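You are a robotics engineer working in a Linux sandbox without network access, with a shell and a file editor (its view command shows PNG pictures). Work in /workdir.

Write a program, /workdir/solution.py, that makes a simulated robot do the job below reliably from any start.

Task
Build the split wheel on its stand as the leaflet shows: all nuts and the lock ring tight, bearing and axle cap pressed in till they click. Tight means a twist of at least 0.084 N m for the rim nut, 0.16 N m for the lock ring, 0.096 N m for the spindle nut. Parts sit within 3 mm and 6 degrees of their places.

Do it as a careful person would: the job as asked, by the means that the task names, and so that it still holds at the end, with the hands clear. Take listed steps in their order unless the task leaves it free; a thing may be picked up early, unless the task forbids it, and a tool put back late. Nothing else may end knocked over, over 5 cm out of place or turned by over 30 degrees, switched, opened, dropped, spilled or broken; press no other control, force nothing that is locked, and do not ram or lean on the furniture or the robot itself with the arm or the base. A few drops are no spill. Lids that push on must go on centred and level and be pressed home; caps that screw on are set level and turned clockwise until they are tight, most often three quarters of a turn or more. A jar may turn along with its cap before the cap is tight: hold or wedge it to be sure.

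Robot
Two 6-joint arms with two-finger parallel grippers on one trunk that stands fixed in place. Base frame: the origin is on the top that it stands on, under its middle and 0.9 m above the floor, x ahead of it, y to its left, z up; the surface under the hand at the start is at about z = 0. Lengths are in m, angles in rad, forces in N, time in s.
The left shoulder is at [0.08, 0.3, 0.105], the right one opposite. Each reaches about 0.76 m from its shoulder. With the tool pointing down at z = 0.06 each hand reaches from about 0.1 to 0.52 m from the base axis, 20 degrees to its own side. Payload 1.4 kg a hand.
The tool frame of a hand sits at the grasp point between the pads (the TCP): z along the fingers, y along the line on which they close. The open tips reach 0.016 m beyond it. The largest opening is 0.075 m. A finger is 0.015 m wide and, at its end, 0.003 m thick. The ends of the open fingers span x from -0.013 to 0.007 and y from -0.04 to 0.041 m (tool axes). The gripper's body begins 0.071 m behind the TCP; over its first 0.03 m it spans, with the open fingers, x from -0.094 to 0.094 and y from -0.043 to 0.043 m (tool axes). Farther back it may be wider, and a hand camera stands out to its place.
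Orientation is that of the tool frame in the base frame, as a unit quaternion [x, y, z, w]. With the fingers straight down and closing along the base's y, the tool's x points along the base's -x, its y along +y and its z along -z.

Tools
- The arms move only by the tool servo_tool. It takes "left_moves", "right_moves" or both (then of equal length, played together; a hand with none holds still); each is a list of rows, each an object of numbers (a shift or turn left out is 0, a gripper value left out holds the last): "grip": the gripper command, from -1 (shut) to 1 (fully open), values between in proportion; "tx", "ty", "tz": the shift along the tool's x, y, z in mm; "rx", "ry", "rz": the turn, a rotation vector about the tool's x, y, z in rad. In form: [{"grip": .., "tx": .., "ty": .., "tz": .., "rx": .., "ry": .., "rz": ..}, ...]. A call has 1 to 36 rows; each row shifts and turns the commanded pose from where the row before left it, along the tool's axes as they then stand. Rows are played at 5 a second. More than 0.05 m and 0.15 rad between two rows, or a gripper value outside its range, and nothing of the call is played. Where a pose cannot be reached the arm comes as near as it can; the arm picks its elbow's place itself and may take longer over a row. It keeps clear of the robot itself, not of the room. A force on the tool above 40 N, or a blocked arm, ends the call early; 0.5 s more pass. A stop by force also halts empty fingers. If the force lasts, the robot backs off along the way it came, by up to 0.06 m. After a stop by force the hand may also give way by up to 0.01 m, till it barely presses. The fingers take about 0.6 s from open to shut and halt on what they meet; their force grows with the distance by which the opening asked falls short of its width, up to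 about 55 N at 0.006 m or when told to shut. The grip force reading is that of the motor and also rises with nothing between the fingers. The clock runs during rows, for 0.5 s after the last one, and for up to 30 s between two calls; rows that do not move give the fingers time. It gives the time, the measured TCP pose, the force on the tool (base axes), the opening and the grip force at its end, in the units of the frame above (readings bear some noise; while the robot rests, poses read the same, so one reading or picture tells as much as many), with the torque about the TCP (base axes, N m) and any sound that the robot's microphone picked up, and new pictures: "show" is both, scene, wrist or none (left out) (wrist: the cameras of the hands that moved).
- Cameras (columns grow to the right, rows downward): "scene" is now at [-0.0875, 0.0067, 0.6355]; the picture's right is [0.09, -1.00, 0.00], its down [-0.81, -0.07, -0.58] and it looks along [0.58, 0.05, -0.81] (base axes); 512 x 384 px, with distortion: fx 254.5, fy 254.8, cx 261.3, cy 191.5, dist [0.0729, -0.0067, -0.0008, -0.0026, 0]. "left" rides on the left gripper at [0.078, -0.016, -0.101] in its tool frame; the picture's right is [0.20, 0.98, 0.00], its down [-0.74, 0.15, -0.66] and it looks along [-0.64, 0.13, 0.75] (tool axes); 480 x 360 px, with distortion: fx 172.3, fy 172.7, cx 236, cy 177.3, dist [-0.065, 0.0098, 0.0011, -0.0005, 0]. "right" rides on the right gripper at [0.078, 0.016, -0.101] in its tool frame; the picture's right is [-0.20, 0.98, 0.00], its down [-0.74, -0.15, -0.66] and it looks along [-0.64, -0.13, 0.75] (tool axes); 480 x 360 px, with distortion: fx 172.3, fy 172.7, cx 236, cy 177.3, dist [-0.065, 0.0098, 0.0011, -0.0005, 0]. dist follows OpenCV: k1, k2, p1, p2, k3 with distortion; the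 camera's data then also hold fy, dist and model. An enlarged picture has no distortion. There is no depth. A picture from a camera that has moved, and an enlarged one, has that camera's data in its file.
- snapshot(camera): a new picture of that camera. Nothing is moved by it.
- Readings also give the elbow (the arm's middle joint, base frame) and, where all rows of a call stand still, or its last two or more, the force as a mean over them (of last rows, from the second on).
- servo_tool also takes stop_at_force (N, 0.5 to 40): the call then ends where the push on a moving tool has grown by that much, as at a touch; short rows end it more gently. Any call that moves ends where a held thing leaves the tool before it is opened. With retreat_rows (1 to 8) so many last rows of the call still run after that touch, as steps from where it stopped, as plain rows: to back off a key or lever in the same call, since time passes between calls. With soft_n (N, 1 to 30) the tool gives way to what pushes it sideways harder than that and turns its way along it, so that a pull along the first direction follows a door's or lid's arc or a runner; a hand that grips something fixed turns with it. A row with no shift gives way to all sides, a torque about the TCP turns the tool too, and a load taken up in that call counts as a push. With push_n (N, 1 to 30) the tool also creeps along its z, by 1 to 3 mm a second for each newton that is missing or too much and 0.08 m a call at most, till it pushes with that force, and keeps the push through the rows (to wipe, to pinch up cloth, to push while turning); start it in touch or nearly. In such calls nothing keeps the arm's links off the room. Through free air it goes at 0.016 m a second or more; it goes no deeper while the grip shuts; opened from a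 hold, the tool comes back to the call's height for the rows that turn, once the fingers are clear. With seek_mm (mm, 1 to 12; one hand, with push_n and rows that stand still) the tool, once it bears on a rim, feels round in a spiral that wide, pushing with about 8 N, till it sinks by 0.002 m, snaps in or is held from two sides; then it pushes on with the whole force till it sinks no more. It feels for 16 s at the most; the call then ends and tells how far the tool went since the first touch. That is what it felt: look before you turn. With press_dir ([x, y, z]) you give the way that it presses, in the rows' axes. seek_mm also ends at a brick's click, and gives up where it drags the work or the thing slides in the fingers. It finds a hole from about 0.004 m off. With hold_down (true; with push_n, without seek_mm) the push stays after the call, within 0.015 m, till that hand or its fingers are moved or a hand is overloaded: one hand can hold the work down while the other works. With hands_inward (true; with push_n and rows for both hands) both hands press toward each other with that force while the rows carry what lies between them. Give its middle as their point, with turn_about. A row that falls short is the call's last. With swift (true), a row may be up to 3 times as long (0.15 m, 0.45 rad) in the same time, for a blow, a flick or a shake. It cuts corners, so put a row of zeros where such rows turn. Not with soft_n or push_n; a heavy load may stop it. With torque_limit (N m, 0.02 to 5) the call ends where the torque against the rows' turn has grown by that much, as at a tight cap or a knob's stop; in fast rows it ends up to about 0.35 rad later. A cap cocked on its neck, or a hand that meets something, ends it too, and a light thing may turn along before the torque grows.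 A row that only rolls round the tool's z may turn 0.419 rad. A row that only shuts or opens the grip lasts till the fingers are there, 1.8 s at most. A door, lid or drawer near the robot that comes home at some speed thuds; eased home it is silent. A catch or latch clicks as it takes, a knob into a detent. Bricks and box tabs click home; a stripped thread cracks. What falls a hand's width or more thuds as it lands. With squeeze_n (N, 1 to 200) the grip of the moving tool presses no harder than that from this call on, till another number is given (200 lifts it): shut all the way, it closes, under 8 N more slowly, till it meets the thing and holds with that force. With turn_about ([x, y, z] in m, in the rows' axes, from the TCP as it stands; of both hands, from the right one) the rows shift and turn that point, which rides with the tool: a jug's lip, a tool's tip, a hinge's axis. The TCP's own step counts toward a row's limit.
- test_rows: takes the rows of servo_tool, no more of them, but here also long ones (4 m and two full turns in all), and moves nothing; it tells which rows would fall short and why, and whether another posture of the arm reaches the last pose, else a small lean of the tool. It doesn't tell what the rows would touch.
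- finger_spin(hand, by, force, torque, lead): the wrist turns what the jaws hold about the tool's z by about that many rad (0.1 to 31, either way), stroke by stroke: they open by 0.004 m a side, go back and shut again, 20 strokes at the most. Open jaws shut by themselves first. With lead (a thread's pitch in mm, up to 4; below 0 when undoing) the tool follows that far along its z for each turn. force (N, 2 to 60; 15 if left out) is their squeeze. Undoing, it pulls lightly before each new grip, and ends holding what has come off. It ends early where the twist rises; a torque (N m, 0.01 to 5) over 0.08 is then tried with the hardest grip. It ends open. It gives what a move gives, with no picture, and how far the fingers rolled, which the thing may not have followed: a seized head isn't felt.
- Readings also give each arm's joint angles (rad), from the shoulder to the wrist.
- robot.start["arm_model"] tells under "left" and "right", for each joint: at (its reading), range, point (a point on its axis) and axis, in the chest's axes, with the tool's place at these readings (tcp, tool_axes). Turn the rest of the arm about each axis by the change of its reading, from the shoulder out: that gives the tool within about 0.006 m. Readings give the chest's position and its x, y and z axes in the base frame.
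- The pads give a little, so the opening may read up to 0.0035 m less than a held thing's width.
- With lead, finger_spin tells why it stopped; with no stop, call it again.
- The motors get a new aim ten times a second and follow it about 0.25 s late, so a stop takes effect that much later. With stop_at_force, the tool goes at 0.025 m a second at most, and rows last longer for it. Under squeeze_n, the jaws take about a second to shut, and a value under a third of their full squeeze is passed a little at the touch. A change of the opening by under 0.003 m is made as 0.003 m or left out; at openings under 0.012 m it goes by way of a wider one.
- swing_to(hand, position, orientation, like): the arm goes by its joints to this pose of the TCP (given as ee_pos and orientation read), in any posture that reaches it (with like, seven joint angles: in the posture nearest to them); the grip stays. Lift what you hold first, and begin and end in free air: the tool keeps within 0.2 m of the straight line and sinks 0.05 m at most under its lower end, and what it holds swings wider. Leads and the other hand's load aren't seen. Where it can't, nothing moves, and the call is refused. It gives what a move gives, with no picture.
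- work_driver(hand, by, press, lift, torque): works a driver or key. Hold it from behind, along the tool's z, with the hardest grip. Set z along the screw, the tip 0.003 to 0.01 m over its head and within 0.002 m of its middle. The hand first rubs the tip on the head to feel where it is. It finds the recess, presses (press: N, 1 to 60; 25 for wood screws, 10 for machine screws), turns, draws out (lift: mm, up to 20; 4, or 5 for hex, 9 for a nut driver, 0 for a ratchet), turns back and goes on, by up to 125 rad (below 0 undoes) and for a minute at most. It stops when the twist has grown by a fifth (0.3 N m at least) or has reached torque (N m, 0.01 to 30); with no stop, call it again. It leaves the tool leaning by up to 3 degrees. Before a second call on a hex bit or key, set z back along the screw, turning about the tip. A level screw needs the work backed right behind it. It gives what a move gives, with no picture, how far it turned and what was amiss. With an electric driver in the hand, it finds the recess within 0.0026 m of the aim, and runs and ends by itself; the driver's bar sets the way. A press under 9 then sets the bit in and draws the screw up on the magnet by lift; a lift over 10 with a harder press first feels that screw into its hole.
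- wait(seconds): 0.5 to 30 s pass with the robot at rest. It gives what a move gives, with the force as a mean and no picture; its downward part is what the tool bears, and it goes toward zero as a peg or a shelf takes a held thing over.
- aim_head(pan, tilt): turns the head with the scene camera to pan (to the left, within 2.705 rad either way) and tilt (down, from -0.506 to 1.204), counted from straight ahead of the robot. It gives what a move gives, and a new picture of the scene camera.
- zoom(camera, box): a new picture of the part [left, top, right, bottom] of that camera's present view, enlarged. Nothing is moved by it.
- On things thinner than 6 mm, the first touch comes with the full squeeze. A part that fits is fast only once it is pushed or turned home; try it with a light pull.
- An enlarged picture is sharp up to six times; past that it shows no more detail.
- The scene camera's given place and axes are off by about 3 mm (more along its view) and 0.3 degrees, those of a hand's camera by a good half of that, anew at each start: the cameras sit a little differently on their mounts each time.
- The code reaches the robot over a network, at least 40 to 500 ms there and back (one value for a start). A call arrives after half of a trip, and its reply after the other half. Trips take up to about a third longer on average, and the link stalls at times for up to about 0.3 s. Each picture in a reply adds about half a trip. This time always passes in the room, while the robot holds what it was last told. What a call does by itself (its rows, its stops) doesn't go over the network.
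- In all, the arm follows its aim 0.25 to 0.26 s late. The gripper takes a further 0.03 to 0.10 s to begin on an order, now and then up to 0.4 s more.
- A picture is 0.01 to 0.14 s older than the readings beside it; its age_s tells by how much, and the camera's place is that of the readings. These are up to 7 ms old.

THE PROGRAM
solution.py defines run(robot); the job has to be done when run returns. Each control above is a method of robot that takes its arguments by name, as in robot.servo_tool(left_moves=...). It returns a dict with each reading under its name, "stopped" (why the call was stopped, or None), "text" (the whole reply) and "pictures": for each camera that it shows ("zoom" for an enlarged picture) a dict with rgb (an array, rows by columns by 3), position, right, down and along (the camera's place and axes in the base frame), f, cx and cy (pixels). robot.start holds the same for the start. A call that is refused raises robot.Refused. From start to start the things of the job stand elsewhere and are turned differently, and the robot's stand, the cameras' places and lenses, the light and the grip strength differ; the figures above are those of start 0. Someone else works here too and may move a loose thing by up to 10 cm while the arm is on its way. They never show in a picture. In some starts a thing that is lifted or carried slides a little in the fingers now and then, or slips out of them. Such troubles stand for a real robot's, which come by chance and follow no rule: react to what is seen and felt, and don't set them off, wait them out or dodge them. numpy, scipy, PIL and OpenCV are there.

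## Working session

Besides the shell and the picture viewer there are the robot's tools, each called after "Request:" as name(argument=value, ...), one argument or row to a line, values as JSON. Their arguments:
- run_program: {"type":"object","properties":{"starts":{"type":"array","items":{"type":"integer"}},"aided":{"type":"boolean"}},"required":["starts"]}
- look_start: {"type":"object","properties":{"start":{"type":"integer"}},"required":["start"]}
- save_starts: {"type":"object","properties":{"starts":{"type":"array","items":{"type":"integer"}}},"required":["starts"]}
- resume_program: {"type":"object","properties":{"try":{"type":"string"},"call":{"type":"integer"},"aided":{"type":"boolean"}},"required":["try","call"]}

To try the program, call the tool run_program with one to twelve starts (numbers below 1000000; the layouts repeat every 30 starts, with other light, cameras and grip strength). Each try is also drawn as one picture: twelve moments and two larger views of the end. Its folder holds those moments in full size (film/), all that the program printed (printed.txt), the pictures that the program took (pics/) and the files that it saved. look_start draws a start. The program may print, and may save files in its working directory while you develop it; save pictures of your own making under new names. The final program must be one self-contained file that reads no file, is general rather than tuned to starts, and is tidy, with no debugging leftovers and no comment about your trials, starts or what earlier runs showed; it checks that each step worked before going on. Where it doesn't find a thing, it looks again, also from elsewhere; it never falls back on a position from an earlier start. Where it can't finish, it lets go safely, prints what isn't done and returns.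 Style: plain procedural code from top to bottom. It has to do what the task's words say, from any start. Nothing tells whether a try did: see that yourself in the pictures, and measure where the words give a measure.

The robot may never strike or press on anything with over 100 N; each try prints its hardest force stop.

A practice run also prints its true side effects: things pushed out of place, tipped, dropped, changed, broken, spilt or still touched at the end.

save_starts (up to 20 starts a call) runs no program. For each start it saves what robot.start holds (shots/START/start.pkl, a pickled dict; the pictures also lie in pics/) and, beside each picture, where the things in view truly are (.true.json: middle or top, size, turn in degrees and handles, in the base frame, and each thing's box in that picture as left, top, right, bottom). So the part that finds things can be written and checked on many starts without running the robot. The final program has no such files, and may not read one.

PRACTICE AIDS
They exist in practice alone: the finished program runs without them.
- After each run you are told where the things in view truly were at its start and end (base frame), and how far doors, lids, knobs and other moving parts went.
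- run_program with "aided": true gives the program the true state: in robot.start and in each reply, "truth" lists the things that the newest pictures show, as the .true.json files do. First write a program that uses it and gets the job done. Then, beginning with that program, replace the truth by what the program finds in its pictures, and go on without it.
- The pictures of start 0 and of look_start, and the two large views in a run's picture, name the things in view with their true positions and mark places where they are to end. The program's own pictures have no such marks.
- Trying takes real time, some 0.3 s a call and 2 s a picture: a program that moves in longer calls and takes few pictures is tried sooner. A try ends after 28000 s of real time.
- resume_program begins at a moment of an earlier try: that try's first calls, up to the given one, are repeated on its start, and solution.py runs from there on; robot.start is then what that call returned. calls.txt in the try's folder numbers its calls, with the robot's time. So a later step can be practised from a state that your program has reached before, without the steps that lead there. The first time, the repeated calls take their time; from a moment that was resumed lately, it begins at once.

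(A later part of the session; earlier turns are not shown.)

```bash
cd /workdir && cat src/e_move.py src/g_plan.py src/h_work.py
```

```text
# ---------------------------------------------------------------- keeping clear of things

def hand_points(width):
    """Points on the fingers and the palm, in the tool frame."""
    points = [(x, y, -64 * MM) for x in np.arange(-94, 15, 9) * MM for y in np.arange(-45, 46, 9) * MM]
    for z in np.array([16, 12, 8, 3, -3, -10, -18, -26, -34, -42, -51, -60]) * MM:
        for x in np.linspace(finger_back(z), 7 * MM, int((7 * MM - finger_back(z)) / (7 * MM)) + 2):
            points += [(x, side * (width / 2 + t), z) for side in (1, -1) for t in (0, finger_thickness(z))]
    return np.array(points)


def surface_points(kind):
    count = int(np.clip(radius_of(kind) / MM * 0.8, 8, 60))
    return np.array([(x, y, z) for r, z in profile_of(kind) for x, y in bolt_circle(r, count, 0)])


def arm_balls(arm, chain, tool):
    """Centres and radii of balls that hold the camera, the wrist and the forearm."""
    stalk = np.linspace(arm.mount[:3, 3], np.array([-20, 0, -115]) * MM, 7)
    wrist = np.array([(-44, 0, z) for z in (-100, -130, -160, -185)]) * MM
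    centres = [carried(tool, np.vstack([stalk, wrist])), carried(chain[3], arm.points[4:5]),
               carried(chain[2], np.linspace(arm.points[2], arm.points[3], 5))]
    return np.concatenate(centres, 1), np.array([17] + [9] * 6 + [33] * 4 + [46] * 6) * MM


def leaflet_distance(world, points):
    beyond = np.abs(carried(inverse(world.leaflet.pose), points)) - world.leaflet.size / 2
    return np.linalg.norm(np.maximum(beyond, 0), axis=-1) + np.minimum(beyond.max(-1), 0)


def part_distance(parts, points, radii=0.0):
    """For each row of points, the distance of the nearest to any of the parts, up to 30 mm."""
    radii = np.broadcast_to(radii, points.shape[:2])
    gaps = np.full(points.shape[:2], 30 * MM)
    for kind, T in (solid for part in parts for solid in solids_of(part)):
        reach = radius_of(kind) + height_of(kind) * np.sin(lean(T)) + 30 * MM + radii
        near = (np.abs(points[..., 0] - T[0, 3]) < reach) & (np.abs(points[..., 1] - T[1, 3]) < reach)
        gaps[near] = np.minimum(gaps[near], distance_to(kind, carried(inverse(T), points[near])) - radii[near])
    return gaps.min(1)


def clearance(world, arm, q, width, ignore=(), load=None):
    """How far the arm stays from everything, for rows of joint angles. load: held points in the tool frame."""
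    chain, tool = links(arm, q, arm.errors)
    hand = hand_points(width) if load is None else np.vstack([hand_points(width), load])
    balls, radii = arm_balls(arm, chain, tool)
    points, radii = np.concatenate([carried(tool, hand), balls], 1), np.r_[np.zeros(len(hand)), radii]
    parts = [p for p in world.parts if p.state != "lost" and p is not arm.held and all(p is not i for i in ignore)]
    fixed = np.minimum.reduce([points[..., 2] - BOARD, leaflet_distance(world, points) - 3 * MM,
                               np.hypot(points[..., 0], points[..., 1]) - 80 * MM]) - radii
    return np.minimum(fixed.min(1), part_distance(parts, points, radii))


# ---------------------------------------------------------------- moving

def play(world, arm, aims, opening=None, **options):
    """Commands the poses, a row each. Returns whether all rows were played."""
    for first in range(0, len(aims), 36):
        batch, rows = aims[first:first + 36], []
        for before, after in zip([arm.aim] + batch, batch):
            step = difference(inverse(before) @ after, np.eye(4)) / [MM, MM, MM, 1, 1, 1]
            rows.append(dict(zip(("tx", "ty", "tz", "rx", "ry", "rz"), step.tolist())))
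        if opening is not None:
            rows[0]["grip"] = float(np.clip(2 * opening / OPENING - 1, -1, 1))
        reply = world.robot.servo_tool(**{arm.name + "_moves": rows}, **options)
        note_readings(arm, reply)
        arm.aim, arm.said = batch[-1], reply["text"]
        if reply["stopped"] or "out of reach" in reply["text"]:
            arm.aim, arm.lead = arm.reading, np.zeros(6)
            return False
    return True


def set_fingers(world, arm, opening, **options):
    play(world, arm, [arm.aim], opening, **options)


def within_reach(arm, T, margin=0.05):
    """Joint angles for the pose, leaned outward about the fingertips as far as the wrist needs; or None."""
    across, tips = unit(np.cross(T[:3, 3] - arm.points[0], UP)), pose(TIP * UP)
    leans = np.r_[0:4:0.4, 4:50:4] * DEG
    q, room = joints_for(arm, np.array([nudged(T @ tips, np.r_[0, 0, 0, across * a]) for a in leans]) @ inverse(tips))
    return q[np.argmax(room > margin)] if (room > margin).any() else None


def eased(start, end, pace):
    """Poses along a straight line, at most pace apart and ever closer toward the end."""
    step = difference(end, start)
    length = max(np.linalg.norm(step[:3]), np.linalg.norm(step[3:]) * pace / 0.1, 0.1 * MM)
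    left = np.r_[0, np.cumsum(np.minimum(0.7 * MM * 2.0 ** np.arange(200), pace))]
    return [nudged(start, step * (1 - rest / length)) for rest in left[left < length][::-1]]


def aims_for(arm, q):
    return [nudged(T, arm.lead) for T in links(arm, q)[1]]


def move(world, arm, target, pace=8 * MM, opening=None, run_up=False, **options):
    """Takes the tool along a straight line to a true pose, at so much a row. Returns whether it got there.

    A run-up first backs every joint off the same way, so that friction and play end the same each time.
    """
    target = nudged(target, -arm.play)
    q, above = within_reach(arm, target, 0.015), joints_for(arm, raised(target, 9 * MM))[0][0]
    if q is None:
        return False
    end, aims = aims_for(arm, q)[0], [arm.aim]
    if run_up:
        back = above - q
        back[[0, 4, 5]] = 0.9 * DEG
        aims += eased(arm.aim, aims_for(arm, np.clip(q + back, *(arm.limits + [0.01, -0.01]).T))[0], pace)
    return play(world, arm, aims[1:] + eased(aims[-1], end, pace), opening, **options)


def trim(arm):
    """Notes how far the command must lead the tool; for use in free air."""
    arm.lead = difference(arm.aim, arm.reading)


def lengths_along(arm, q):
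    """The distance covered up to each row of joint angles, with 0.1 rad of turning counted as 25 mm."""
    tools = links(arm, q)[1]
    steps = difference(tools[1:], tools[:-1])
    return np.r_[0, np.cumsum(np.maximum(np.linalg.norm(steps[:, :3], axis=1), 0.25 * np.linalg.norm(steps[:, 3:], axis=1)))]


def resampled(q, lengths, at):
    return np.stack([np.interp(at, lengths, column) for column in q.T], 1)


def find_route(world, arm, target, width):
    """The shortest of some arches to the target that keeps clear, as joint angles and distances; or None."""
    here, end = tool_pose(arm), within_reach(arm, target, 0.03)
    if end is None:
        return None
    load = carried(arm.grip, surface_points(arm.held.kind)) if arm.held else None
    routes = []
    for height in np.arange(0.03, 0.28, 0.025):
        rises = [max(height - T[2, 3], 0) * UP for T in (here, target)]
        shifts = [[part * rise + pull * unit((arm.points[0] - T[:3, 3]) * [1, 1, 0])
                   for part, pull in ((0.5, 0), (1, 0), (1, 0.05), (1, 0.1))] for T, rise in zip((here, target), rises)]
        up, down = ([within_reach(arm, pose(shift) @ T) for shift in its] for T, its in zip((here, target), shifts))
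        for k in range(1, 4):
            stops = [arm.q, up[0], up[k], down[k], down[0], end]
            if all(q is not None for q in stops):
                q = np.vstack([np.linspace(a, b, 12) for a, b in zip(stops, stops[1:])])
                routes.append((q, lengths_along(arm, q)))
    first, last = clearance(world, arm, np.array([arm.q, end]), width, load=load)
    for q, lengths in sorted(routes, key=lambda route: route[1][-1]):
        at = np.linspace(0, lengths[-1], int(lengths[-1] / (12 * MM)) + 2)
        needed = np.minimum.reduce([first + 0.25 * at - 2 * MM, last + 0.25 * at[::-1] - 2 * MM,
                                    np.full(len(at), (16 if arm.calibrated else 28) * MM)])
        if (clearance(world, arm, resampled(q, lengths, at), width, load=load) > needed).all():
            return q, lengths
    return None


def travel(world, arm, target, opening=None):
    """Takes the tool through free air to a true pose. Returns whether it got there."""
    route = find_route(world, arm, target, max(arm.width, opening or 0))
    if route is None:
        return False
    q, lengths = route
    count = int(np.pi / 2 * lengths[-1] / ((24 if arm.held else 32) * MM)) + 2
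    at = lengths[-1] * (1 - np.cos(np.linspace(0, np.pi, count + 1)[1:])) / 2
    arm.play = np.zeros(6)
    return play(world, arm, aims_for(arm, resampled(q, lengths, at)), opening)


# ---------------------------------------------------------------- choosing grasps

# tips: how far over the part's foot the fingertips grip; across: the width there; squeeze in N;
# aside: the grip's distance from the part's axis. Lengths in mm.
GRASPS = {
    "tyre": dict(tips=20, across=30.5, squeeze=200, aside=76.7),
    "outer rim": dict(tips=10, across=46, squeeze=200),
    "rim washer": dict(tips=-2.5, across=17, squeeze=25),
    "rim nut": dict(tips=1.5, across=13, squeeze=25),
    "disc spacer": dict(tips=1.2, across=44.6, squeeze=25),
    "brake rotor": dict(tips=3.7, across=47.4, squeeze=200),
    "lock ring": dict(tips=1.5, across=47.5, squeeze=30),
    "spacer tube": dict(tips=29, across=15.8, squeeze=25),
    "hub bearing": dict(tips=2, across=25.6, squeeze=30),
    "axle spacer": dict(tips=2, across=17.8, squeeze=25),
    "wide washer": dict(tips=-2.5, across=25, squeeze=25),
    "spindle nut": dict(tips=1.5, across=17, squeeze=25),
    "axle cap": dict(tips=2.5, across=17, squeeze=30),
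}
YAWS = np.arange(24) * 15 * DEG


def grasp_pose(kind, yaw, pitch, side=1):
    """The tool's pose in the part's frame. With a pitch the fingers point away from the camera's side."""
    T = pose(turn=(0, np.pi - pitch, 0))
    corners = carried(T, np.array([(7, 0, 16), (-5, 0, 16), (0, 0, 13)]) * MM)
    T[:3, 3] = (-corners[2, 0], side * GRASPS[kind].get("aside", 0) * MM, GRASPS[kind]["tips"] * MM - corners[:2, 2].min())
    return about_z(yaw) @ T


def approach_opening(kind):
    return min(GRASPS[kind]["across"] * MM + 14 * MM, OPENING)


def pose_costs(world, arm, poses, rise, width, ignore):
    """What it costs to come down by rise to each of the tool poses; infinite where that can't be done."""
    costs = np.zeros(len(poses))
    for height in (0, 4 * MM, rise / 2, rise):
        open_to = np.isfinite(costs)
        if not open_to.any():
            break
        q, room = joints_for(arm, raised(poses[open_to], height))
        gap, reached = np.full(len(q), -1.0), room > (-0.08 if height else -0.04)
        if reached.any():
            gap[reached] = clearance(world, arm, q[reached], width, ignore)
        cost = np.exp(-np.maximum(room, -0.1) / 0.06) + 0.05 * q[:, 5] ** 2 + (height > 0) * 6 * np.exp(-gap.clip(0) / (2.5 * MM))
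        costs[open_to] += np.where(gap > (2 * MM if height else -0.3 * MM), cost, np.inf)
    return costs


def plan_carry(world, part, place, arms):
    """The best arm, grasp and final pose of the part to bring it to a place; or None.

    A place has a pose, the period in which it may be turned, the rise from which it is entered, how far
    over the pose the part is let go, and the angle through which the upright tool must be free to turn.
    """
    kind, best = part.kind, None
    flats = np.arange(24) % 4 == 0 if SHAPES[kind].get("period") == 60 else np.ones(24, bool)
    turns = np.arange(0, 24, round(place.period / 15))
    for pitch in np.array([0, 10, 16, 22] + [28, 35, 42] * (not place.sweep)) * DEG:
        for arm in arms:
            for side in (1, -1) if "aside" in GRASPS[kind] else (1,):
                grasps = np.array([grasp_pose(kind, yaw, pitch, side) for yaw in YAWS])
                take = pose_costs(world, arm, part.pose @ grasps, 22 * MM, approach_opening(kind), [part])
                if not np.isfinite(take[flats]).any():
                    continue
                put = pose_costs(world, arm, raised(place.pose, place.drop) @ grasps, place.rise - place.drop,
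                                 GRASPS[kind]["across"] * MM + (12 if place.sweep else 7) * MM, [part])
                put = np.max([np.roll(put, k) for k in range(round(place.sweep / 15) + 1)], 0)
                costs = np.where(flats, take, np.inf)[:, None] + put[(np.arange(24)[:, None] + turns) % 24]
                i, k = np.unravel_index(np.argmin(costs), costs.shape)
                cost = costs[i, k] + 4 * pitch + (not arm.calibrated)
                if cost < (best.cost if best else np.inf):
                    best = Thing(cost=cost, arm=arm, grasp=grasps[i], goal=place.pose @ about_z(YAWS[turns[k]]), pitch=pitch)
    return best


# ---------------------------------------------------------------- picking and placing

def held_pose(arm):
    return tool_pose(arm) @ arm.grip


def doubt_of(kind, xy, z, tilt, yaw):
    return spread(xy, z, tilt, yaw * ("period" in SHAPES[kind]))


def grasp_on(part, plan):
    """The planned grasp on the part as it now lies, with the tool turned as little as its shape allows."""
    turn = heading(plan.found) - heading(part.pose)
    if SHAPES[part.kind].get("period", 0) == 60:
        turn -= wrapped(turn, 60 * DEG)
    return part.pose @ about_z(turn) @ plan.grasp


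def pick(world, part, plan):
    """Takes the part. Returns whether it is held."""
    arm, kind, plan.found = plan.arm, part.kind, part.pose
    rise = 22 * MM + max(height_of(kind) - GRASPS[kind]["tips"] * MM - 8 * MM, 0)
    if not travel(world, arm, raised(grasp_on(part, plan), rise), approach_opening(kind)):
        return False
    if not look(world, arm, part, doubt_of(kind, 3, 0.3, 0, 6)).seen:
        return False
    trim(arm)
    move(world, arm, raised(grasp_on(part, plan), rise - 14 * MM))
    if not look(world, arm, part, doubt_of(kind, 0.7, 0.3, 0, 2)).seen:
        return False
    for attempt in range(3):
        trim(arm)
        move(world, arm, grasp_on(part, plan), run_up=attempt > 0)
        if not look(world, arm, part, doubt_of(kind, 0.7, 0.3, 0, 2)).seen:
            return False
        miss = inverse(grasp_on(part, plan))[:3, :3] @ difference(grasp_on(part, plan), tool_pose(arm))[:3]
        if (np.abs(miss) < np.array([1.2, 2, 1.2]) * MM).all():
            break
    set_fingers(world, arm, 0, squeeze_n=GRASPS[kind]["squeeze"])
    if abs(arm.width - (GRASPS[kind]["across"] - 1.5) * MM) > 3 * MM:
        return False
    arm.held, arm.grip = part, inverse(tool_pose(arm)) @ part.pose
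    if "aside" not in GRASPS[kind]:
        arm.grip[1, 3] = 0
    move(world, arm, raised(tool_pose(arm), rise + 5 * MM), 6 * MM)
    trim(arm)
    return look(world, arm, grip_doubt=doubt_of(kind, 1, 0.6, 1.5, 3)).holding


def held_target(world, arm, place, height):
    """Where the held part is to be, this high over its place, with the tool turned as little as can be."""
    goal = raised(world.hub.pose @ place.local, height)
    turn = wrapped(heading(held_pose(arm)) - heading(goal))
    return goal @ about_z(turn - wrapped(turn, place.period * DEG) * (place.period > 15))


def look_at_place(world, arm, place, height):
    about = box_about(held_target(world, arm, place, height - 15 * MM), max(radius_of(arm.held.kind), 20 * MM), 15 * MM)
    return look(world, arm, about=about, grip_doubt=doubt_of(arm.held.kind, 0.5, 0.4, 0.8, 1.5))


def line_up(world, arm, place, height, tolerance):
    """Brings the held part over its place in free air, looking till it is there. Returns whether it is held."""
    for attempt in range(5):
        if not look_at_place(world, arm, place, height).holding:
            return False
        target = held_target(world, arm, place, height)
        miss = difference(target, held_pose(arm))
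        if np.hypot(miss[0], miss[1]) < tolerance and abs(miss[2]) < 2 * MM and np.abs(miss[3:]).max() < tolerance * 30:
            break
        trim(arm)
        move(world, arm, target @ inverse(arm.grip), run_up=miss[2] > -8 * MM)
    return True


def let_go(world, arm, clear):
    """Opens the fingers a little and lifts their tips to the given height."""
    part = arm.held
    part.pose, arm.held, arm.lead = held_pose(arm), None, np.zeros(6)
    T = tool_pose(arm)
    move(world, arm, T, opening=GRASPS[part.kind]["across"] * MM + 7 * MM)
    move(world, arm, raised(T, max(clear + TIP - T[2, 3], 8 * MM)))
```

```bash
cd /workdir && cat devtail.py exp1.py mk.sh dv.py; cat /tmp/t3.py
```

```text
# ================================================================ dev only
import pickle, time, traceback, base64, zlib
np.set_printoptions(precision=2, suppress=True, linewidth=190, formatter={'float':lambda v:'%.2f'%v if abs(v)<0.995 else '%.1f'%v})
STARTS={254.5:0,219.5:1,217.9:2,213.0:3,194.9:4,206.7:5,206.9:6,235.1:7,207.9:8,193.5:9,185.2:10,240.7:11,200.6:12,196.0:13,199.0:14,206.4:15,207.2:16,198.5:17,216.7:18,244.1:19}
TRUE=[('hub',.314,.092,.009),('tyre',.324,.294,.009),('disc spacer',.244,-.01,.009),('lock ring',.244,-.08,.009),('hub bearing',.308,-.022,.009),('axle spacer',.308,-.07,.009),('wide washer',.23,.176,.018),('spindle nut',.219,.114,.009),('spacer tube',.24,-.158,.009),('axle cap',.402,.186,.009),('outer rim',.352,-.178,.009),('brake rotor',.262,-.279,.019)]+[('rim washer',x,.422,.018) for x in(.272,.312,.352,.392)]+[('rim nut',x,y,.009) for x in(.36,.402) for y in(-.018,-.062)]
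D=Thing(calls=0,time=0.0,n=0,file=None,last=None,truth={},world=None)
def mmdeg(x): return np.r_[x[:3]*1000,np.degrees(x[3:])]
def log(*a):
    if D.file is None: D.file=open('log.txt','a')
    print('%4d %6.1f'%(D.calls,D.time),*a,file=D.file,flush=True)
class Spy:
    def __init__(s,robot): s._r=robot; s.start=robot.start; s.Refused=robot.Refused
    def __getattr__(s,name):
        f=getattr(s._r,name)
        def call(**k):
            r=f(**k);D.calls+=1;D.time=r.get('time',D.time);D.last=r
            if name in('zoom','snapshot'):
                D.picture=list(r['pictures'].values())[0]
                if 'truth' in r: D.truth=r['truth']
                return r
            hand=k.get('hand') or ('left' if 'left_moves' in k else 'right' if 'right_moves' in k else 'left')
            rows=k.get(hand+'_moves',[])
            extra=[l for l in r['text'].split('\n') if not l.startswith(('left_','right_','time','chest','head','left joints','right joints')) and l.strip()]
            log('  >',name,hand[0],len(rows),{a:b for a,b in k.items() if not a.endswith('moves') and a!='hand'} or '','F',np.array(r[hand+'_wrist_force']),'Tq',np.array(r[hand+'_torque']),'w %.1f'%(r[hand+'_grip_width']*1000),'gf',r[hand+'_gripper_force'],'z %.1f'%(1000*r[hand+'_ee_pos'][2]),'q5,7',np.array(r[hand+'_joint angles'])[[4,6]],r['stopped'] or '',' | '.join(extra)[:400])
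            return r
        return call
def draw(view,fit,arm,text=''):
    im=view.rgb.astype(np.uint8).copy();fits=list(fit.of.values())
    for f,(on,_) in zip(fits,visible_edges(view,[Thing(kind=f.part.kind,pose=f.placed) for f in fits],[],fit.tool.pose,arm.width)):
        uv=np.rint(project(view,carried(f.placed,on))).astype(int)
        im[uv[:,1],uv[:,0]]=(0,255,0) if f is fit.grip else (255,0,255)
    cv2.putText(im,text,(3,24),0,0.4,(255,255,0),1)
    return im
def frozen(world):
    r=world.robot;world.robot=None;b=pickle.dumps(world);world.robot=r;return b
_match_view=match_view
def match_view(world,arm,view,wanted=(),grip_doubt=None):
    os_state=(frozen(world),arm.name,D.picture,[([p is w for p in world.parts].index(True),d) for w,d in wanted],grip_doubt)
    t=time.process_time();fit=_match_view(world,arm,view,wanted,grip_doubt);t=time.process_time()-t
    pickle.dump(os_state,open('v%04d.pkl'%D.calls,'wb'))
    s='look m=%.2f n=%d dtool %s wheel %.1f'%(fit.match,fit.count,mmdeg(difference(fit.tool.pose,tool_pose(arm))),heading(fit.turn@world.hub.pose)/DEG)
    for p,_ in wanted:
        f=fit.of[id(p)];s+=' | %s m=%.2f n=%d d %s'%(p.kind,f.match,f.count,mmdeg(difference(f.pose,p.pose)))
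    if fit.grip: s+=' | held m=%.2f n=%d d %s'%(fit.grip.match,fit.grip.count,mmdeg(difference(fit.grip.pose,arm.grip)))
    log(s,'%.1fs'%t)
    cv2.imwrite('v%04d.jpg'%D.calls,draw(view,fit,arm,'%d %.2f'%(D.calls,fit.match))[...,::-1],[1,92])
    return fit
_move=move
def move(world,arm,target,*a,**k):
    before=mmdeg(difference(target,tool_pose(arm)));ok=_move(world,arm,target,*a,**k)
    log('move',before,'miss',mmdeg(difference(target,tool_pose(arm))),'lag',mmdeg(difference(arm.aim,arm.reading))[:3],'' if ok else 'STOPPED');return ok
_travel=travel
def travel(world,arm,target,*a,**k):
    t=time.process_time();ok=_travel(world,arm,target,*a,**k)
    log('travel',arm.name,target[:3,3]*1000,'miss',mmdeg(difference(target,tool_pose(arm))),'' if ok else 'FAILED','%.1fs'%(time.process_time()-t));return ok
_calibrate_mount=calibrate_mount
def calibrate_mount(world,arm):
    m=arm.mount;ok=_calibrate_mount(world,arm);pickle.dump((D.picture,m,arm.width,arm.reading),open('tips%04d.pkl'%D.calls,'wb'))
    log('mount',arm.name,ok,(arm.mount-m)[:3,3]*1000);return ok
def checkpoint(world,tag):
    log('CHECKPOINT',tag);open('cp%04d.pkl'%D.calls,'wb').write(frozen(world))
def true_world(robot):
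    world=Thing(robot=robot,parts=[Thing(kind=k,pose=pose(p),state='loose',doubt=spread(0.2,0.1,0,0.1)) for k,*p in TRUE])
    world.hub=world.parts[0];world.hub.doubt=spread();world.hub.state='fitted';world.wheel_doubt=0.7
    world.leaflet=Thing(pose=pose((0.428+0.15*np.tan(12*DEG),0.029,0.15),(0,12*DEG,0)),size=np.array([0.004,0.42,0.307]))
    world.arms=[make_arm(robot,n) for n in('left','right')]
    return world
def truth_of(kind):
    T=D.truth
    things=T['things'] if isinstance(T,dict) and 'things' in T else T
    return [([round(v*1000) for v in t['centre']],t.get('tilt'),t.get('yaw')) for t in things if kind in t['name'] and t['centre'][2]>0.021]
def P(world,seat,top,xy=(0,0),period=15,drop=0,sweep=0,entry=None):
    return Thing(pose=world.hub.pose@pose((*xy,seat*MM)),rise=(top+6-seat)*MM,entry=((entry or top)-seat)*MM,top=(top-seat)*MM,period=period,drop=drop*MM,sweep=sweep)
def down(p,yaw,pitch=0): return pose(p,(0,0,yaw))@pose(turn=(0,np.pi-pitch,0))
def carry(world,kind,place,index=0,stop_at=None):
    part=[p for p in world.parts if p.kind==kind and p.state=='loose'][index]
    checkpoint(world,kind)
    plan=plan_carry(world,part,place,world.arms[:1]);arm=plan.arm
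    log('PLAN',kind,arm.name,plan.cost,plan.pitch/DEG)
    assert pick(world,part,plan),'pick'
    log('grip',mmdeg(difference(arm.grip,inverse(plan.grasp))),'true',truth_of(kind),held_pose(arm)[:3,3]*1000)
    assert travel(world,arm,raised(plan.goal,place.rise)@inverse(arm.grip)),'travel'
    about=lambda h:box_about(raised(plan.goal,h-15*MM),max(radius_of(kind),20*MM),15*MM)
    assert line_up(world,arm,raised(plan.goal,place.rise),about(place.top),1*MM),'line'
    trim(arm);move(world,arm,raised(plan.goal,place.entry+2.5*MM)@inverse(arm.grip),6*MM)
    assert line_up(world,arm,raised(plan.goal,place.entry+2.5*MM),about(place.entry),0.4*MM),'line'
    log('lined',mmdeg(difference(held_pose(arm),plan.goal)),truth_of(kind))
    checkpoint(world,kind+' lined')
    trim(arm)
    end=place.drop if stop_at is None else stop_at*MM
    for h in sorted({max(place.entry-4*MM,end),end},reverse=True):
        move(world,arm,raised(plan.goal,h)@inverse(arm.grip),3*MM)
        look(world,arm,about=about(h),grip_doubt=spread(0.7,0.7,1,0))
        log('down',h*1000,mmdeg(difference(held_pose(arm),plan.goal)),truth_of(kind))
        if held_pose(arm)[2,3]-plan.goal[2,3]>h+2.5*MM: break
    return arm,part,plan
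def release(world,arm,part,place):
    let_go(world,arm,place.pose[2,3]+place.top+8*MM);part.state='fitted'
    part.pose=nudged(place.pose,np.r_[0,0,0,0,0,0])
    fit=look(world,arm,part,spread(0.5,4,1,2))
    log('RESULT',part.kind,fit.seen,mmdeg(difference(part.pose,place.pose)),truth_of(part.kind))
def spin(world,arm,**k):
    r=world.robot.finger_spin(hand=arm.name,**k);note_readings(arm,r);arm.aim=arm.reading;arm.lead=np.zeros(6)
    log('spun',r['text'][-300:].replace('\n',' | '),tool_pose(arm)[:3,3]*1000)
def run(robot):
    S=STARTS[round(robot.start['pictures']['scene']['f'],1)]
    world=true_world(Spy(robot));left,right=world.arms
    try:
        travel(world,right,down((0.17,-0.47,0.17),-1.0,0.15));calibrate_mount(world,right)
        travel(world,left,down((0.17,0.47,0.15),1.0,0.15));calibrate_mount(world,left)
        for p,yaw in(((0.27,0.27,0.15),-0.3),((0.25,0.14,0.17),-0.8)):
            travel(world,left,down(p,yaw,0.15));look(world,left,about=box_about(pose((p[0]+0.05,p[1]-0.03,0.01)),0.1,0.05))
        left.calibrated=True
        studs=bolt_circle(.05,4,45)
        if S==0:
            for kind,place in [('tyre',P(world,18.4,127,drop=13,entry=50.4)),('outer rim',P(world,50.4,127,period=90,entry=95.2)),('rim washer',P(world,59.4,73.3,studs[1],drop=3.5))]:
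                arm,part,plan=carry(world,kind,place);release(world,arm,part,place)
        if S==1:
            place=P(world,61.4,73.3,studs[1],sweep=1)
            arm,part,plan=carry(world,'rim nut',place,stop_at=10)
            checkpoint(world,'spin')
            for by in (1.5,3.1,6.3):
                spin(world,arm,by=by,lead=1.25)
                if arm.held: part.pose=held_pose(arm);arm.held=None
                look(world,arm,part,spread(1,2,2,20));log('nut',mmdeg(difference(part.pose,place.pose)),truth_of('rim nut'))
        if S==2:
            for kind,place in [('spacer tube',P(world,49,127,drop=18.5)),('hub bearing',P(world,87,127,drop=6))]:
                arm,part,plan=carry(world,kind,place);release(world,arm,part,place)
        if S==3:
            T=down((0.324,0.294,0.009+0.016),0)
            travel(world,left,raised(T,0.04),0);look(world,left,about=box_about(pose((0.324,0.294,0.01)),0.09,0.03))
            move(world,left,raised(T,0.004));look(world,left,about=box_about(pose((0.324,0.294,0.01)),0.09,0.03));trim(left)
            for h in (3,2,1,0,-1,-2,-3,-4,-5,-6,-3,0,3,6): move(world,left,raised(T,h*MM))
            for dx in (0.5,1,1.5,2,3,2,1.5,1,0.5,0): move(world,left,pose((dx*MM,0,0.006))@T)
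            for dx in (0.5,1,1.5,2,3,2,1.5,1,0.5,0): move(world,left,pose((0,dx*MM,0.006))@T)
            move(world,left,raised(T,0.04))
            place=P(world,86.4,127,sweep=1,entry=95.2)
            arm,part,plan=carry(world,'lock ring',place,stop_at=6)
            checkpoint(world,'spin')
            for by in (1.5,3.1,6.3):
                spin(world,arm,by=by,lead=1.0)
                if arm.held: part.pose=held_pose(arm);arm.held=None
                look(world,arm,part,spread(1,2,2,0));log('nut',mmdeg(difference(part.pose,place.pose)),truth_of('lock ring'))
    except Exception:
        log(traceback.format_exc());print(traceback.format_exc()[-600:])
    checkpoint(world,'end')
#!/bin/bash
# usage: mk.sh [files...]  -> solution.py = src/*.py + files
cd /workdir && cat src/*.py "$@" > solution.py && python3 -m py_compile solution.py && rm -rf __pycache__ && wc -l solution.py
import sys,glob,pickle,time,json,os
import numpy as np, cv2
from PIL import Image
np.set_printoptions(precision=2,suppress=True,linewidth=190)
exec(compile(''.join(open(f).read() for f in sorted(glob.glob('/workdir/src/*.py'))),'/tmp/all.py','exec'),globals())
open('/tmp/all.py','w').write(''.join(open(f).read() for f in sorted(glob.glob('/workdir/src/*.py'))))
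def tile(ims,cols,out='/tmp/m.png'):
    h=max(i.shape[0] for i in ims);w=max(i.shape[1] for i in ims)
    M=np.zeros((h*((len(ims)+cols-1)//cols),w*cols,3),np.uint8)
    for k,i in enumerate(ims): M[k//cols*h:k//cols*h+i.shape[0],k%cols*w:k%cols*w+i.shape[1]]=i
    Image.fromarray(M).save(out)
TRUE=[('hub',.314,.092,.009),('tyre',.324,.294,.009),('disc spacer',.244,-.01,.009),('lock ring',.244,-.08,.009),('hub bearing',.308,-.022,.009),('axle spacer',.308,-.07,.009),('wide washer',.23,.176,.018),('spindle nut',.219,.114,.009),('spacer tube',.24,-.158,.009),('axle cap',.402,.186,.009),('outer rim',.352,-.178,.009),('brake rotor',.262,-.279,.019)]+[('rim washer',x,.422,.018) for x in(.272,.312,.352,.392)]+[('rim nut',x,y,.009) for x in(.36,.402) for y in(-.018,-.062)]
def true_world():
    return Thing(parts=[Thing(kind=k,pose=pose(p),state='loose',doubt=spread(0.1,0.1,0,0.1)) for k,*p in TRUE])
def mmdeg(x): return np.r_[x[:3]*1000,np.degrees(x[3:])]
def draw(view,fit,arm,text=''):
    im=view.rgb.astype(np.uint8).copy();fits=list(fit.of.values())
    for f,(on,_) in zip(fits,visible_edges(view,[Thing(kind=f.part.kind,pose=f.placed) for f in fits],[],fit.tool.pose,arm.width)):
        uv=np.rint(project(view,carried(f.placed,on))).astype(int)
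        im[uv[:,1],uv[:,0]]=(0,255,0) if f is fit.grip else (255,0,255)
    cv2.putText(im,text,(3,24),0,0.4,(255,255,0),1)
    return im
def load_view(f):
    b,name,pic,wanted,gd=pickle.load(open(f,'rb'))
    world=pickle.loads(b);world.__dict__.setdefault('wheel_doubt',0.7);arm=[a for a in world.arms if a.name==name][0]
    view=view_of(pic,modelled_tool(arm)@arm.mount)
    return world,arm,view,[(world.parts[i],d) for i,d in wanted],gd
def unroll(view,T,z,rmax,res=0.05):
    """picture resampled on the plane at height z of pose T, polar: rows radius"""
    r=np.arange(0,rmax,res)*MM;a=np.radians(np.arange(0,360,0.5))
    P=np.stack([r[:,None]*np.cos(a),r[:,None]*np.sin(a),np.full((len(r),len(a)),z*MM)],-1)
    uv=project(view,carried(T,P.reshape(-1,3))).reshape(len(r),len(a),2).astype(np.float32)
    return cv2.remap(view.rgb,uv[...,0],uv[...,1],cv2.INTER_CUBIC)
def topview(view,T,z,rmax,n=600):
    g=np.linspace(-rmax,rmax,n)*MM
    P=np.stack([*np.meshgrid(g,-g),np.full((n,n),z*MM)],-1)
    uv=project(view,carried(T,P.reshape(-1,3))).reshape(n,n,2).astype(np.float32)
    im=cv2.remap(view.rgb,uv[...,0],uv[...,1],cv2.INTER_CUBIC).clip(0,255)
    return (255*(im/255)**0.6).astype(np.uint8)
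exec(open('/workdir/dv.py').read())
start=pickle.load(open('/workdir/shots/1/start.pkl','rb'))
robot=Thing(start=start)
world=true_world();world.robot=robot;world.hub=world.parts[0]
world.leaflet=Thing(pose=pose((0.428+0.15*np.tan(12*DEG),0.029,0.15),(0,12*DEG,0)),size=np.array([0.004,0.42,0.307]))
arms=[make_arm(robot,n) for n in('left','right')]
for a in arms:a.calibrated=True
def P(seat,top,xy=(0,0),period=15,drop=0,sweep=0): return Thing(pose=world.hub.pose@pose((*xy,seat*MM)),rise=(top+6-seat)*MM,period=period,drop=drop*MM,sweep=sweep)
studs=bolt_circle(.05,4,45)
SW=int(sys.argv[1])
seq=[('tyre',P(18.4,127,drop=13)),('outer rim',P(50.4,127,period=90))]+[('rim washer',P(59.4,73.3,s,drop=3.5)) for s in studs]+[('rim nut',P(61.4,73.3,s,sweep=SW)) for s in studs]+[('disc spacer',P(69.4,127)),('brake rotor',P(77.4,127)),('lock ring',P(86.4,127,sweep=SW)),('spacer tube',P(49,127,drop=18.5)),('hub bearing',P(87,127,drop=6)),('axle spacer',P(95,127)),('wide washer',P(105,127)),('spindle nut',P(108,127,sweep=SW)),('axle cap',P(117,127))]
for kind,pl in seq:
    part=[p for p in world.parts if p.kind==kind and p.state=='loose'][0]
    t=time.time();b=plan_carry(world,part,pl,arms)
    if b is None: print(kind,part.pose[:2,3],'none')
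    else:
        qa,ra=joints_for(b.arm,part.pose@b.grasp);qb,rb=joints_for(b.arm,raised(b.goal,pl.rise)@b.grasp)
        yw=lambda T: round(np.degrees(np.arctan2(-T[0,1],T[1,1])))
        print(f'{kind:12s}',part.pose[:2,3],b.arm.name,'cost %.1f pitch %d'%(b.cost,round(b.pitch/DEG)),'yaw',yw(part.pose@b.grasp),qa[0,[3,5]],'->',yw(b.goal@b.grasp),qb[0,[3,5]],(b.goal@b.grasp)[:2,3],'%.1fs'%(time.time()-t))
    part.pose=pl.pose;part.state='fitted'
```

View /workdir/start0/pics/000_scene.png

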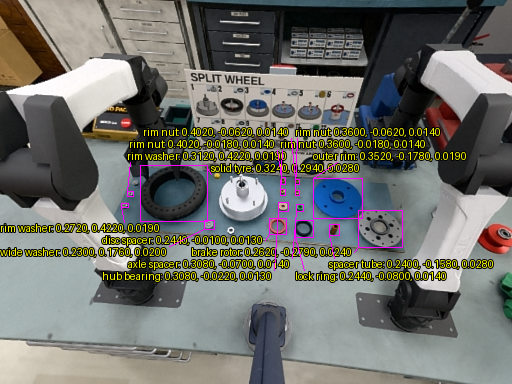

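```bash
cd /workdir && ls runs runs/009_start0 | head -80; ls shots; cat shots/1/pics/*scene.true.json | head -c 2500; nproc; free -g
```

```text
runs:
002_start0
003_start0
004_start0
005_start0
006_start0
007_start1
007_start2
007_start3
008_start0
009_start0
009_start1
009_start2
009_start3

runs/009_start0:
calls.txt
cp0008.pkl
cp0039.pkl
cp0046.pkl
cp0060.pkl
film
film.png
log.txt
pics
printed.txt
solution.py
tips0002.pkl
tips0004.pkl
v0006.jpg
v0006.pkl
v0008.jpg
v0008.pkl
v0010.jpg
v0010.pkl
v0012.jpg
v0012.pkl
v0014.jpg
v0014.pkl
v0020.jpg
v0020.pkl
v0022.jpg
v0022.pkl
v0024.jpg
v0024.pkl
v0026.jpg
v0026.pkl
v0028.jpg
v0028.pkl
v0030.jpg
v0030.pkl
v0032.jpg
v0032.pkl
v0034.jpg
v0034.pkl
v0036.jpg
v0036.pkl
v0038.jpg
v0038.pkl
v0041.jpg
v0041.pkl
v0043.jpg
v0043.pkl
v0046.jpg
v0046.pkl
v0048.jpg
v0048.pkl
v0050.jpg
v0050.pkl
v0052.jpg
v0052.pkl
v0058.jpg
v0058.pkl
v0060.jpg
v0060.pkl
0
1
10
11
12
13
14
15
16
17
18
19
2
3
4
5
6
7
8
9
{"time_s": 0.0, "things": [{"name": "solid tyre", "centre": [0.324, 0.294, 0.028], "size": [0.184, 0.184, 0.037], "yaw": -90.0, "tilt": 0, "foot_top_z": [0.009, 0.046], "box": [153, 163, 212, 212]}, {"name": "outer rim", "centre": [0.352, -0.178, 0.019], "size": [0.138, 0.138, 0.019], "yaw": -90.0, "tilt": 0, "foot_top_z": [0.009, 0.028], "box": [303, 174, 344, 208]}, {"name": "rim washer", "centre": [0.272, 0.422, 0.019], "size": [0.017, 0.017, 0.002], "yaw": -90.0, "tilt": 0, "foot_top_z": [0.018, 0.02]}, {"name": "rim washer", "centre": [0.312, 0.422, 0.019], "size": [0.017, 0.017, 0.002], "yaw": -90.0, "tilt": 0, "foot_top_z": [0.018, 0.02]}, {"name": "rim washer", "centre": [0.352, 0.422, 0.019], "size": [0.017, 0.017, 0.002], "yaw": -90.0, "tilt": 0, "foot_top_z": [0.018, 0.02]}, {"name": "disc spacer", "centre": [0.244, -0.01,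 0.013], "size": [0.045, 0.045, 0.008], "yaw": -90.0, "tilt": 0, "foot_top_z": [0.009, 0.017], "box": [265, 208, 280, 222]}, {"name": "brake rotor", "centre": [0.262, -0.279, 0.024], "size": [0.11, 0.11, 0.009], "yaw": -90.0, "tilt": 0, "foot_top_z": [0.019, 0.028], "box": [341, 200, 379, 232]}, {"name": "spacer tube", "centre": [0.24, -0.158, 0.028], "size": [0.016, 0.016, 0.038], "yaw": -90.0, "tilt": 0, "foot_top_z": [0.009, 0.047], "box": [317, 212, 325, 222]}, {"name": "axle spacer", "centre": [0.308, -0.07, 0.014], "size": [0.018, 0.018, 0.01], "yaw": -90.0, "tilt": 0, "foot_top_z": [0.009, 0.019], "box": [288, 196, 294, 202]}, {"name": "wide washer", "centre": [0.23, 0.176, 0.02], "size": [0.025, 0.025, 0.003], "yaw": -90.0, "tilt": 0, "foot_top_z": [0.018, 0.021], "box": [209, 211, 217, 218]}, {"name": "rim nut", "centre": [0.36, -0.018, 0.014], "size": [0.013, 0.015, 0.01], "yaw": -90.0, "tilt": 0, "foot_top_z": [0.009, 0.019]}, {"name": "rim nut", "centre": [0.36, -0.062, 0.014], "size": [0.013, 0.015, 0.01], "yaw": -90.0, "tilt": 0, "foot_top_z": [0.009, 0.019]}, {"name": "rim nut", "centre": [0.402, -0.018, 0.014], "size": [0.013, 0.015, 0.01], "yaw": -90.0, "tilt": 0, "foot_top_z": [0.009, 0.019]}, {"name": "rim nut", "centre": [0.402, -0.062, 0.014], "size": [0.013, 0.015, 0.01], "yaw": -90.0, "tilt": 0, "foot_top_z": [0.009, 0.019]}, {"name": "lock ring", "centre": [0.244, -0.08, 0.014], "size": [0.048, 0.048, 0.009], "yaw": -90.0, "tilt": 0, "foot_top_z": [0.009, 0.018], "box": [287, 209, 302, 224]}, {"name": "hub bearing", "centre": [0.308, -0.022, 0.013], "size": [0.026, 0.026, 0.008], "yaw": -90.0, "tilt": 0,2
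               total        used        free      shared  buff/cache   available
Mem:               3           0           3           0           0           3
Swap:              0           0           0
```

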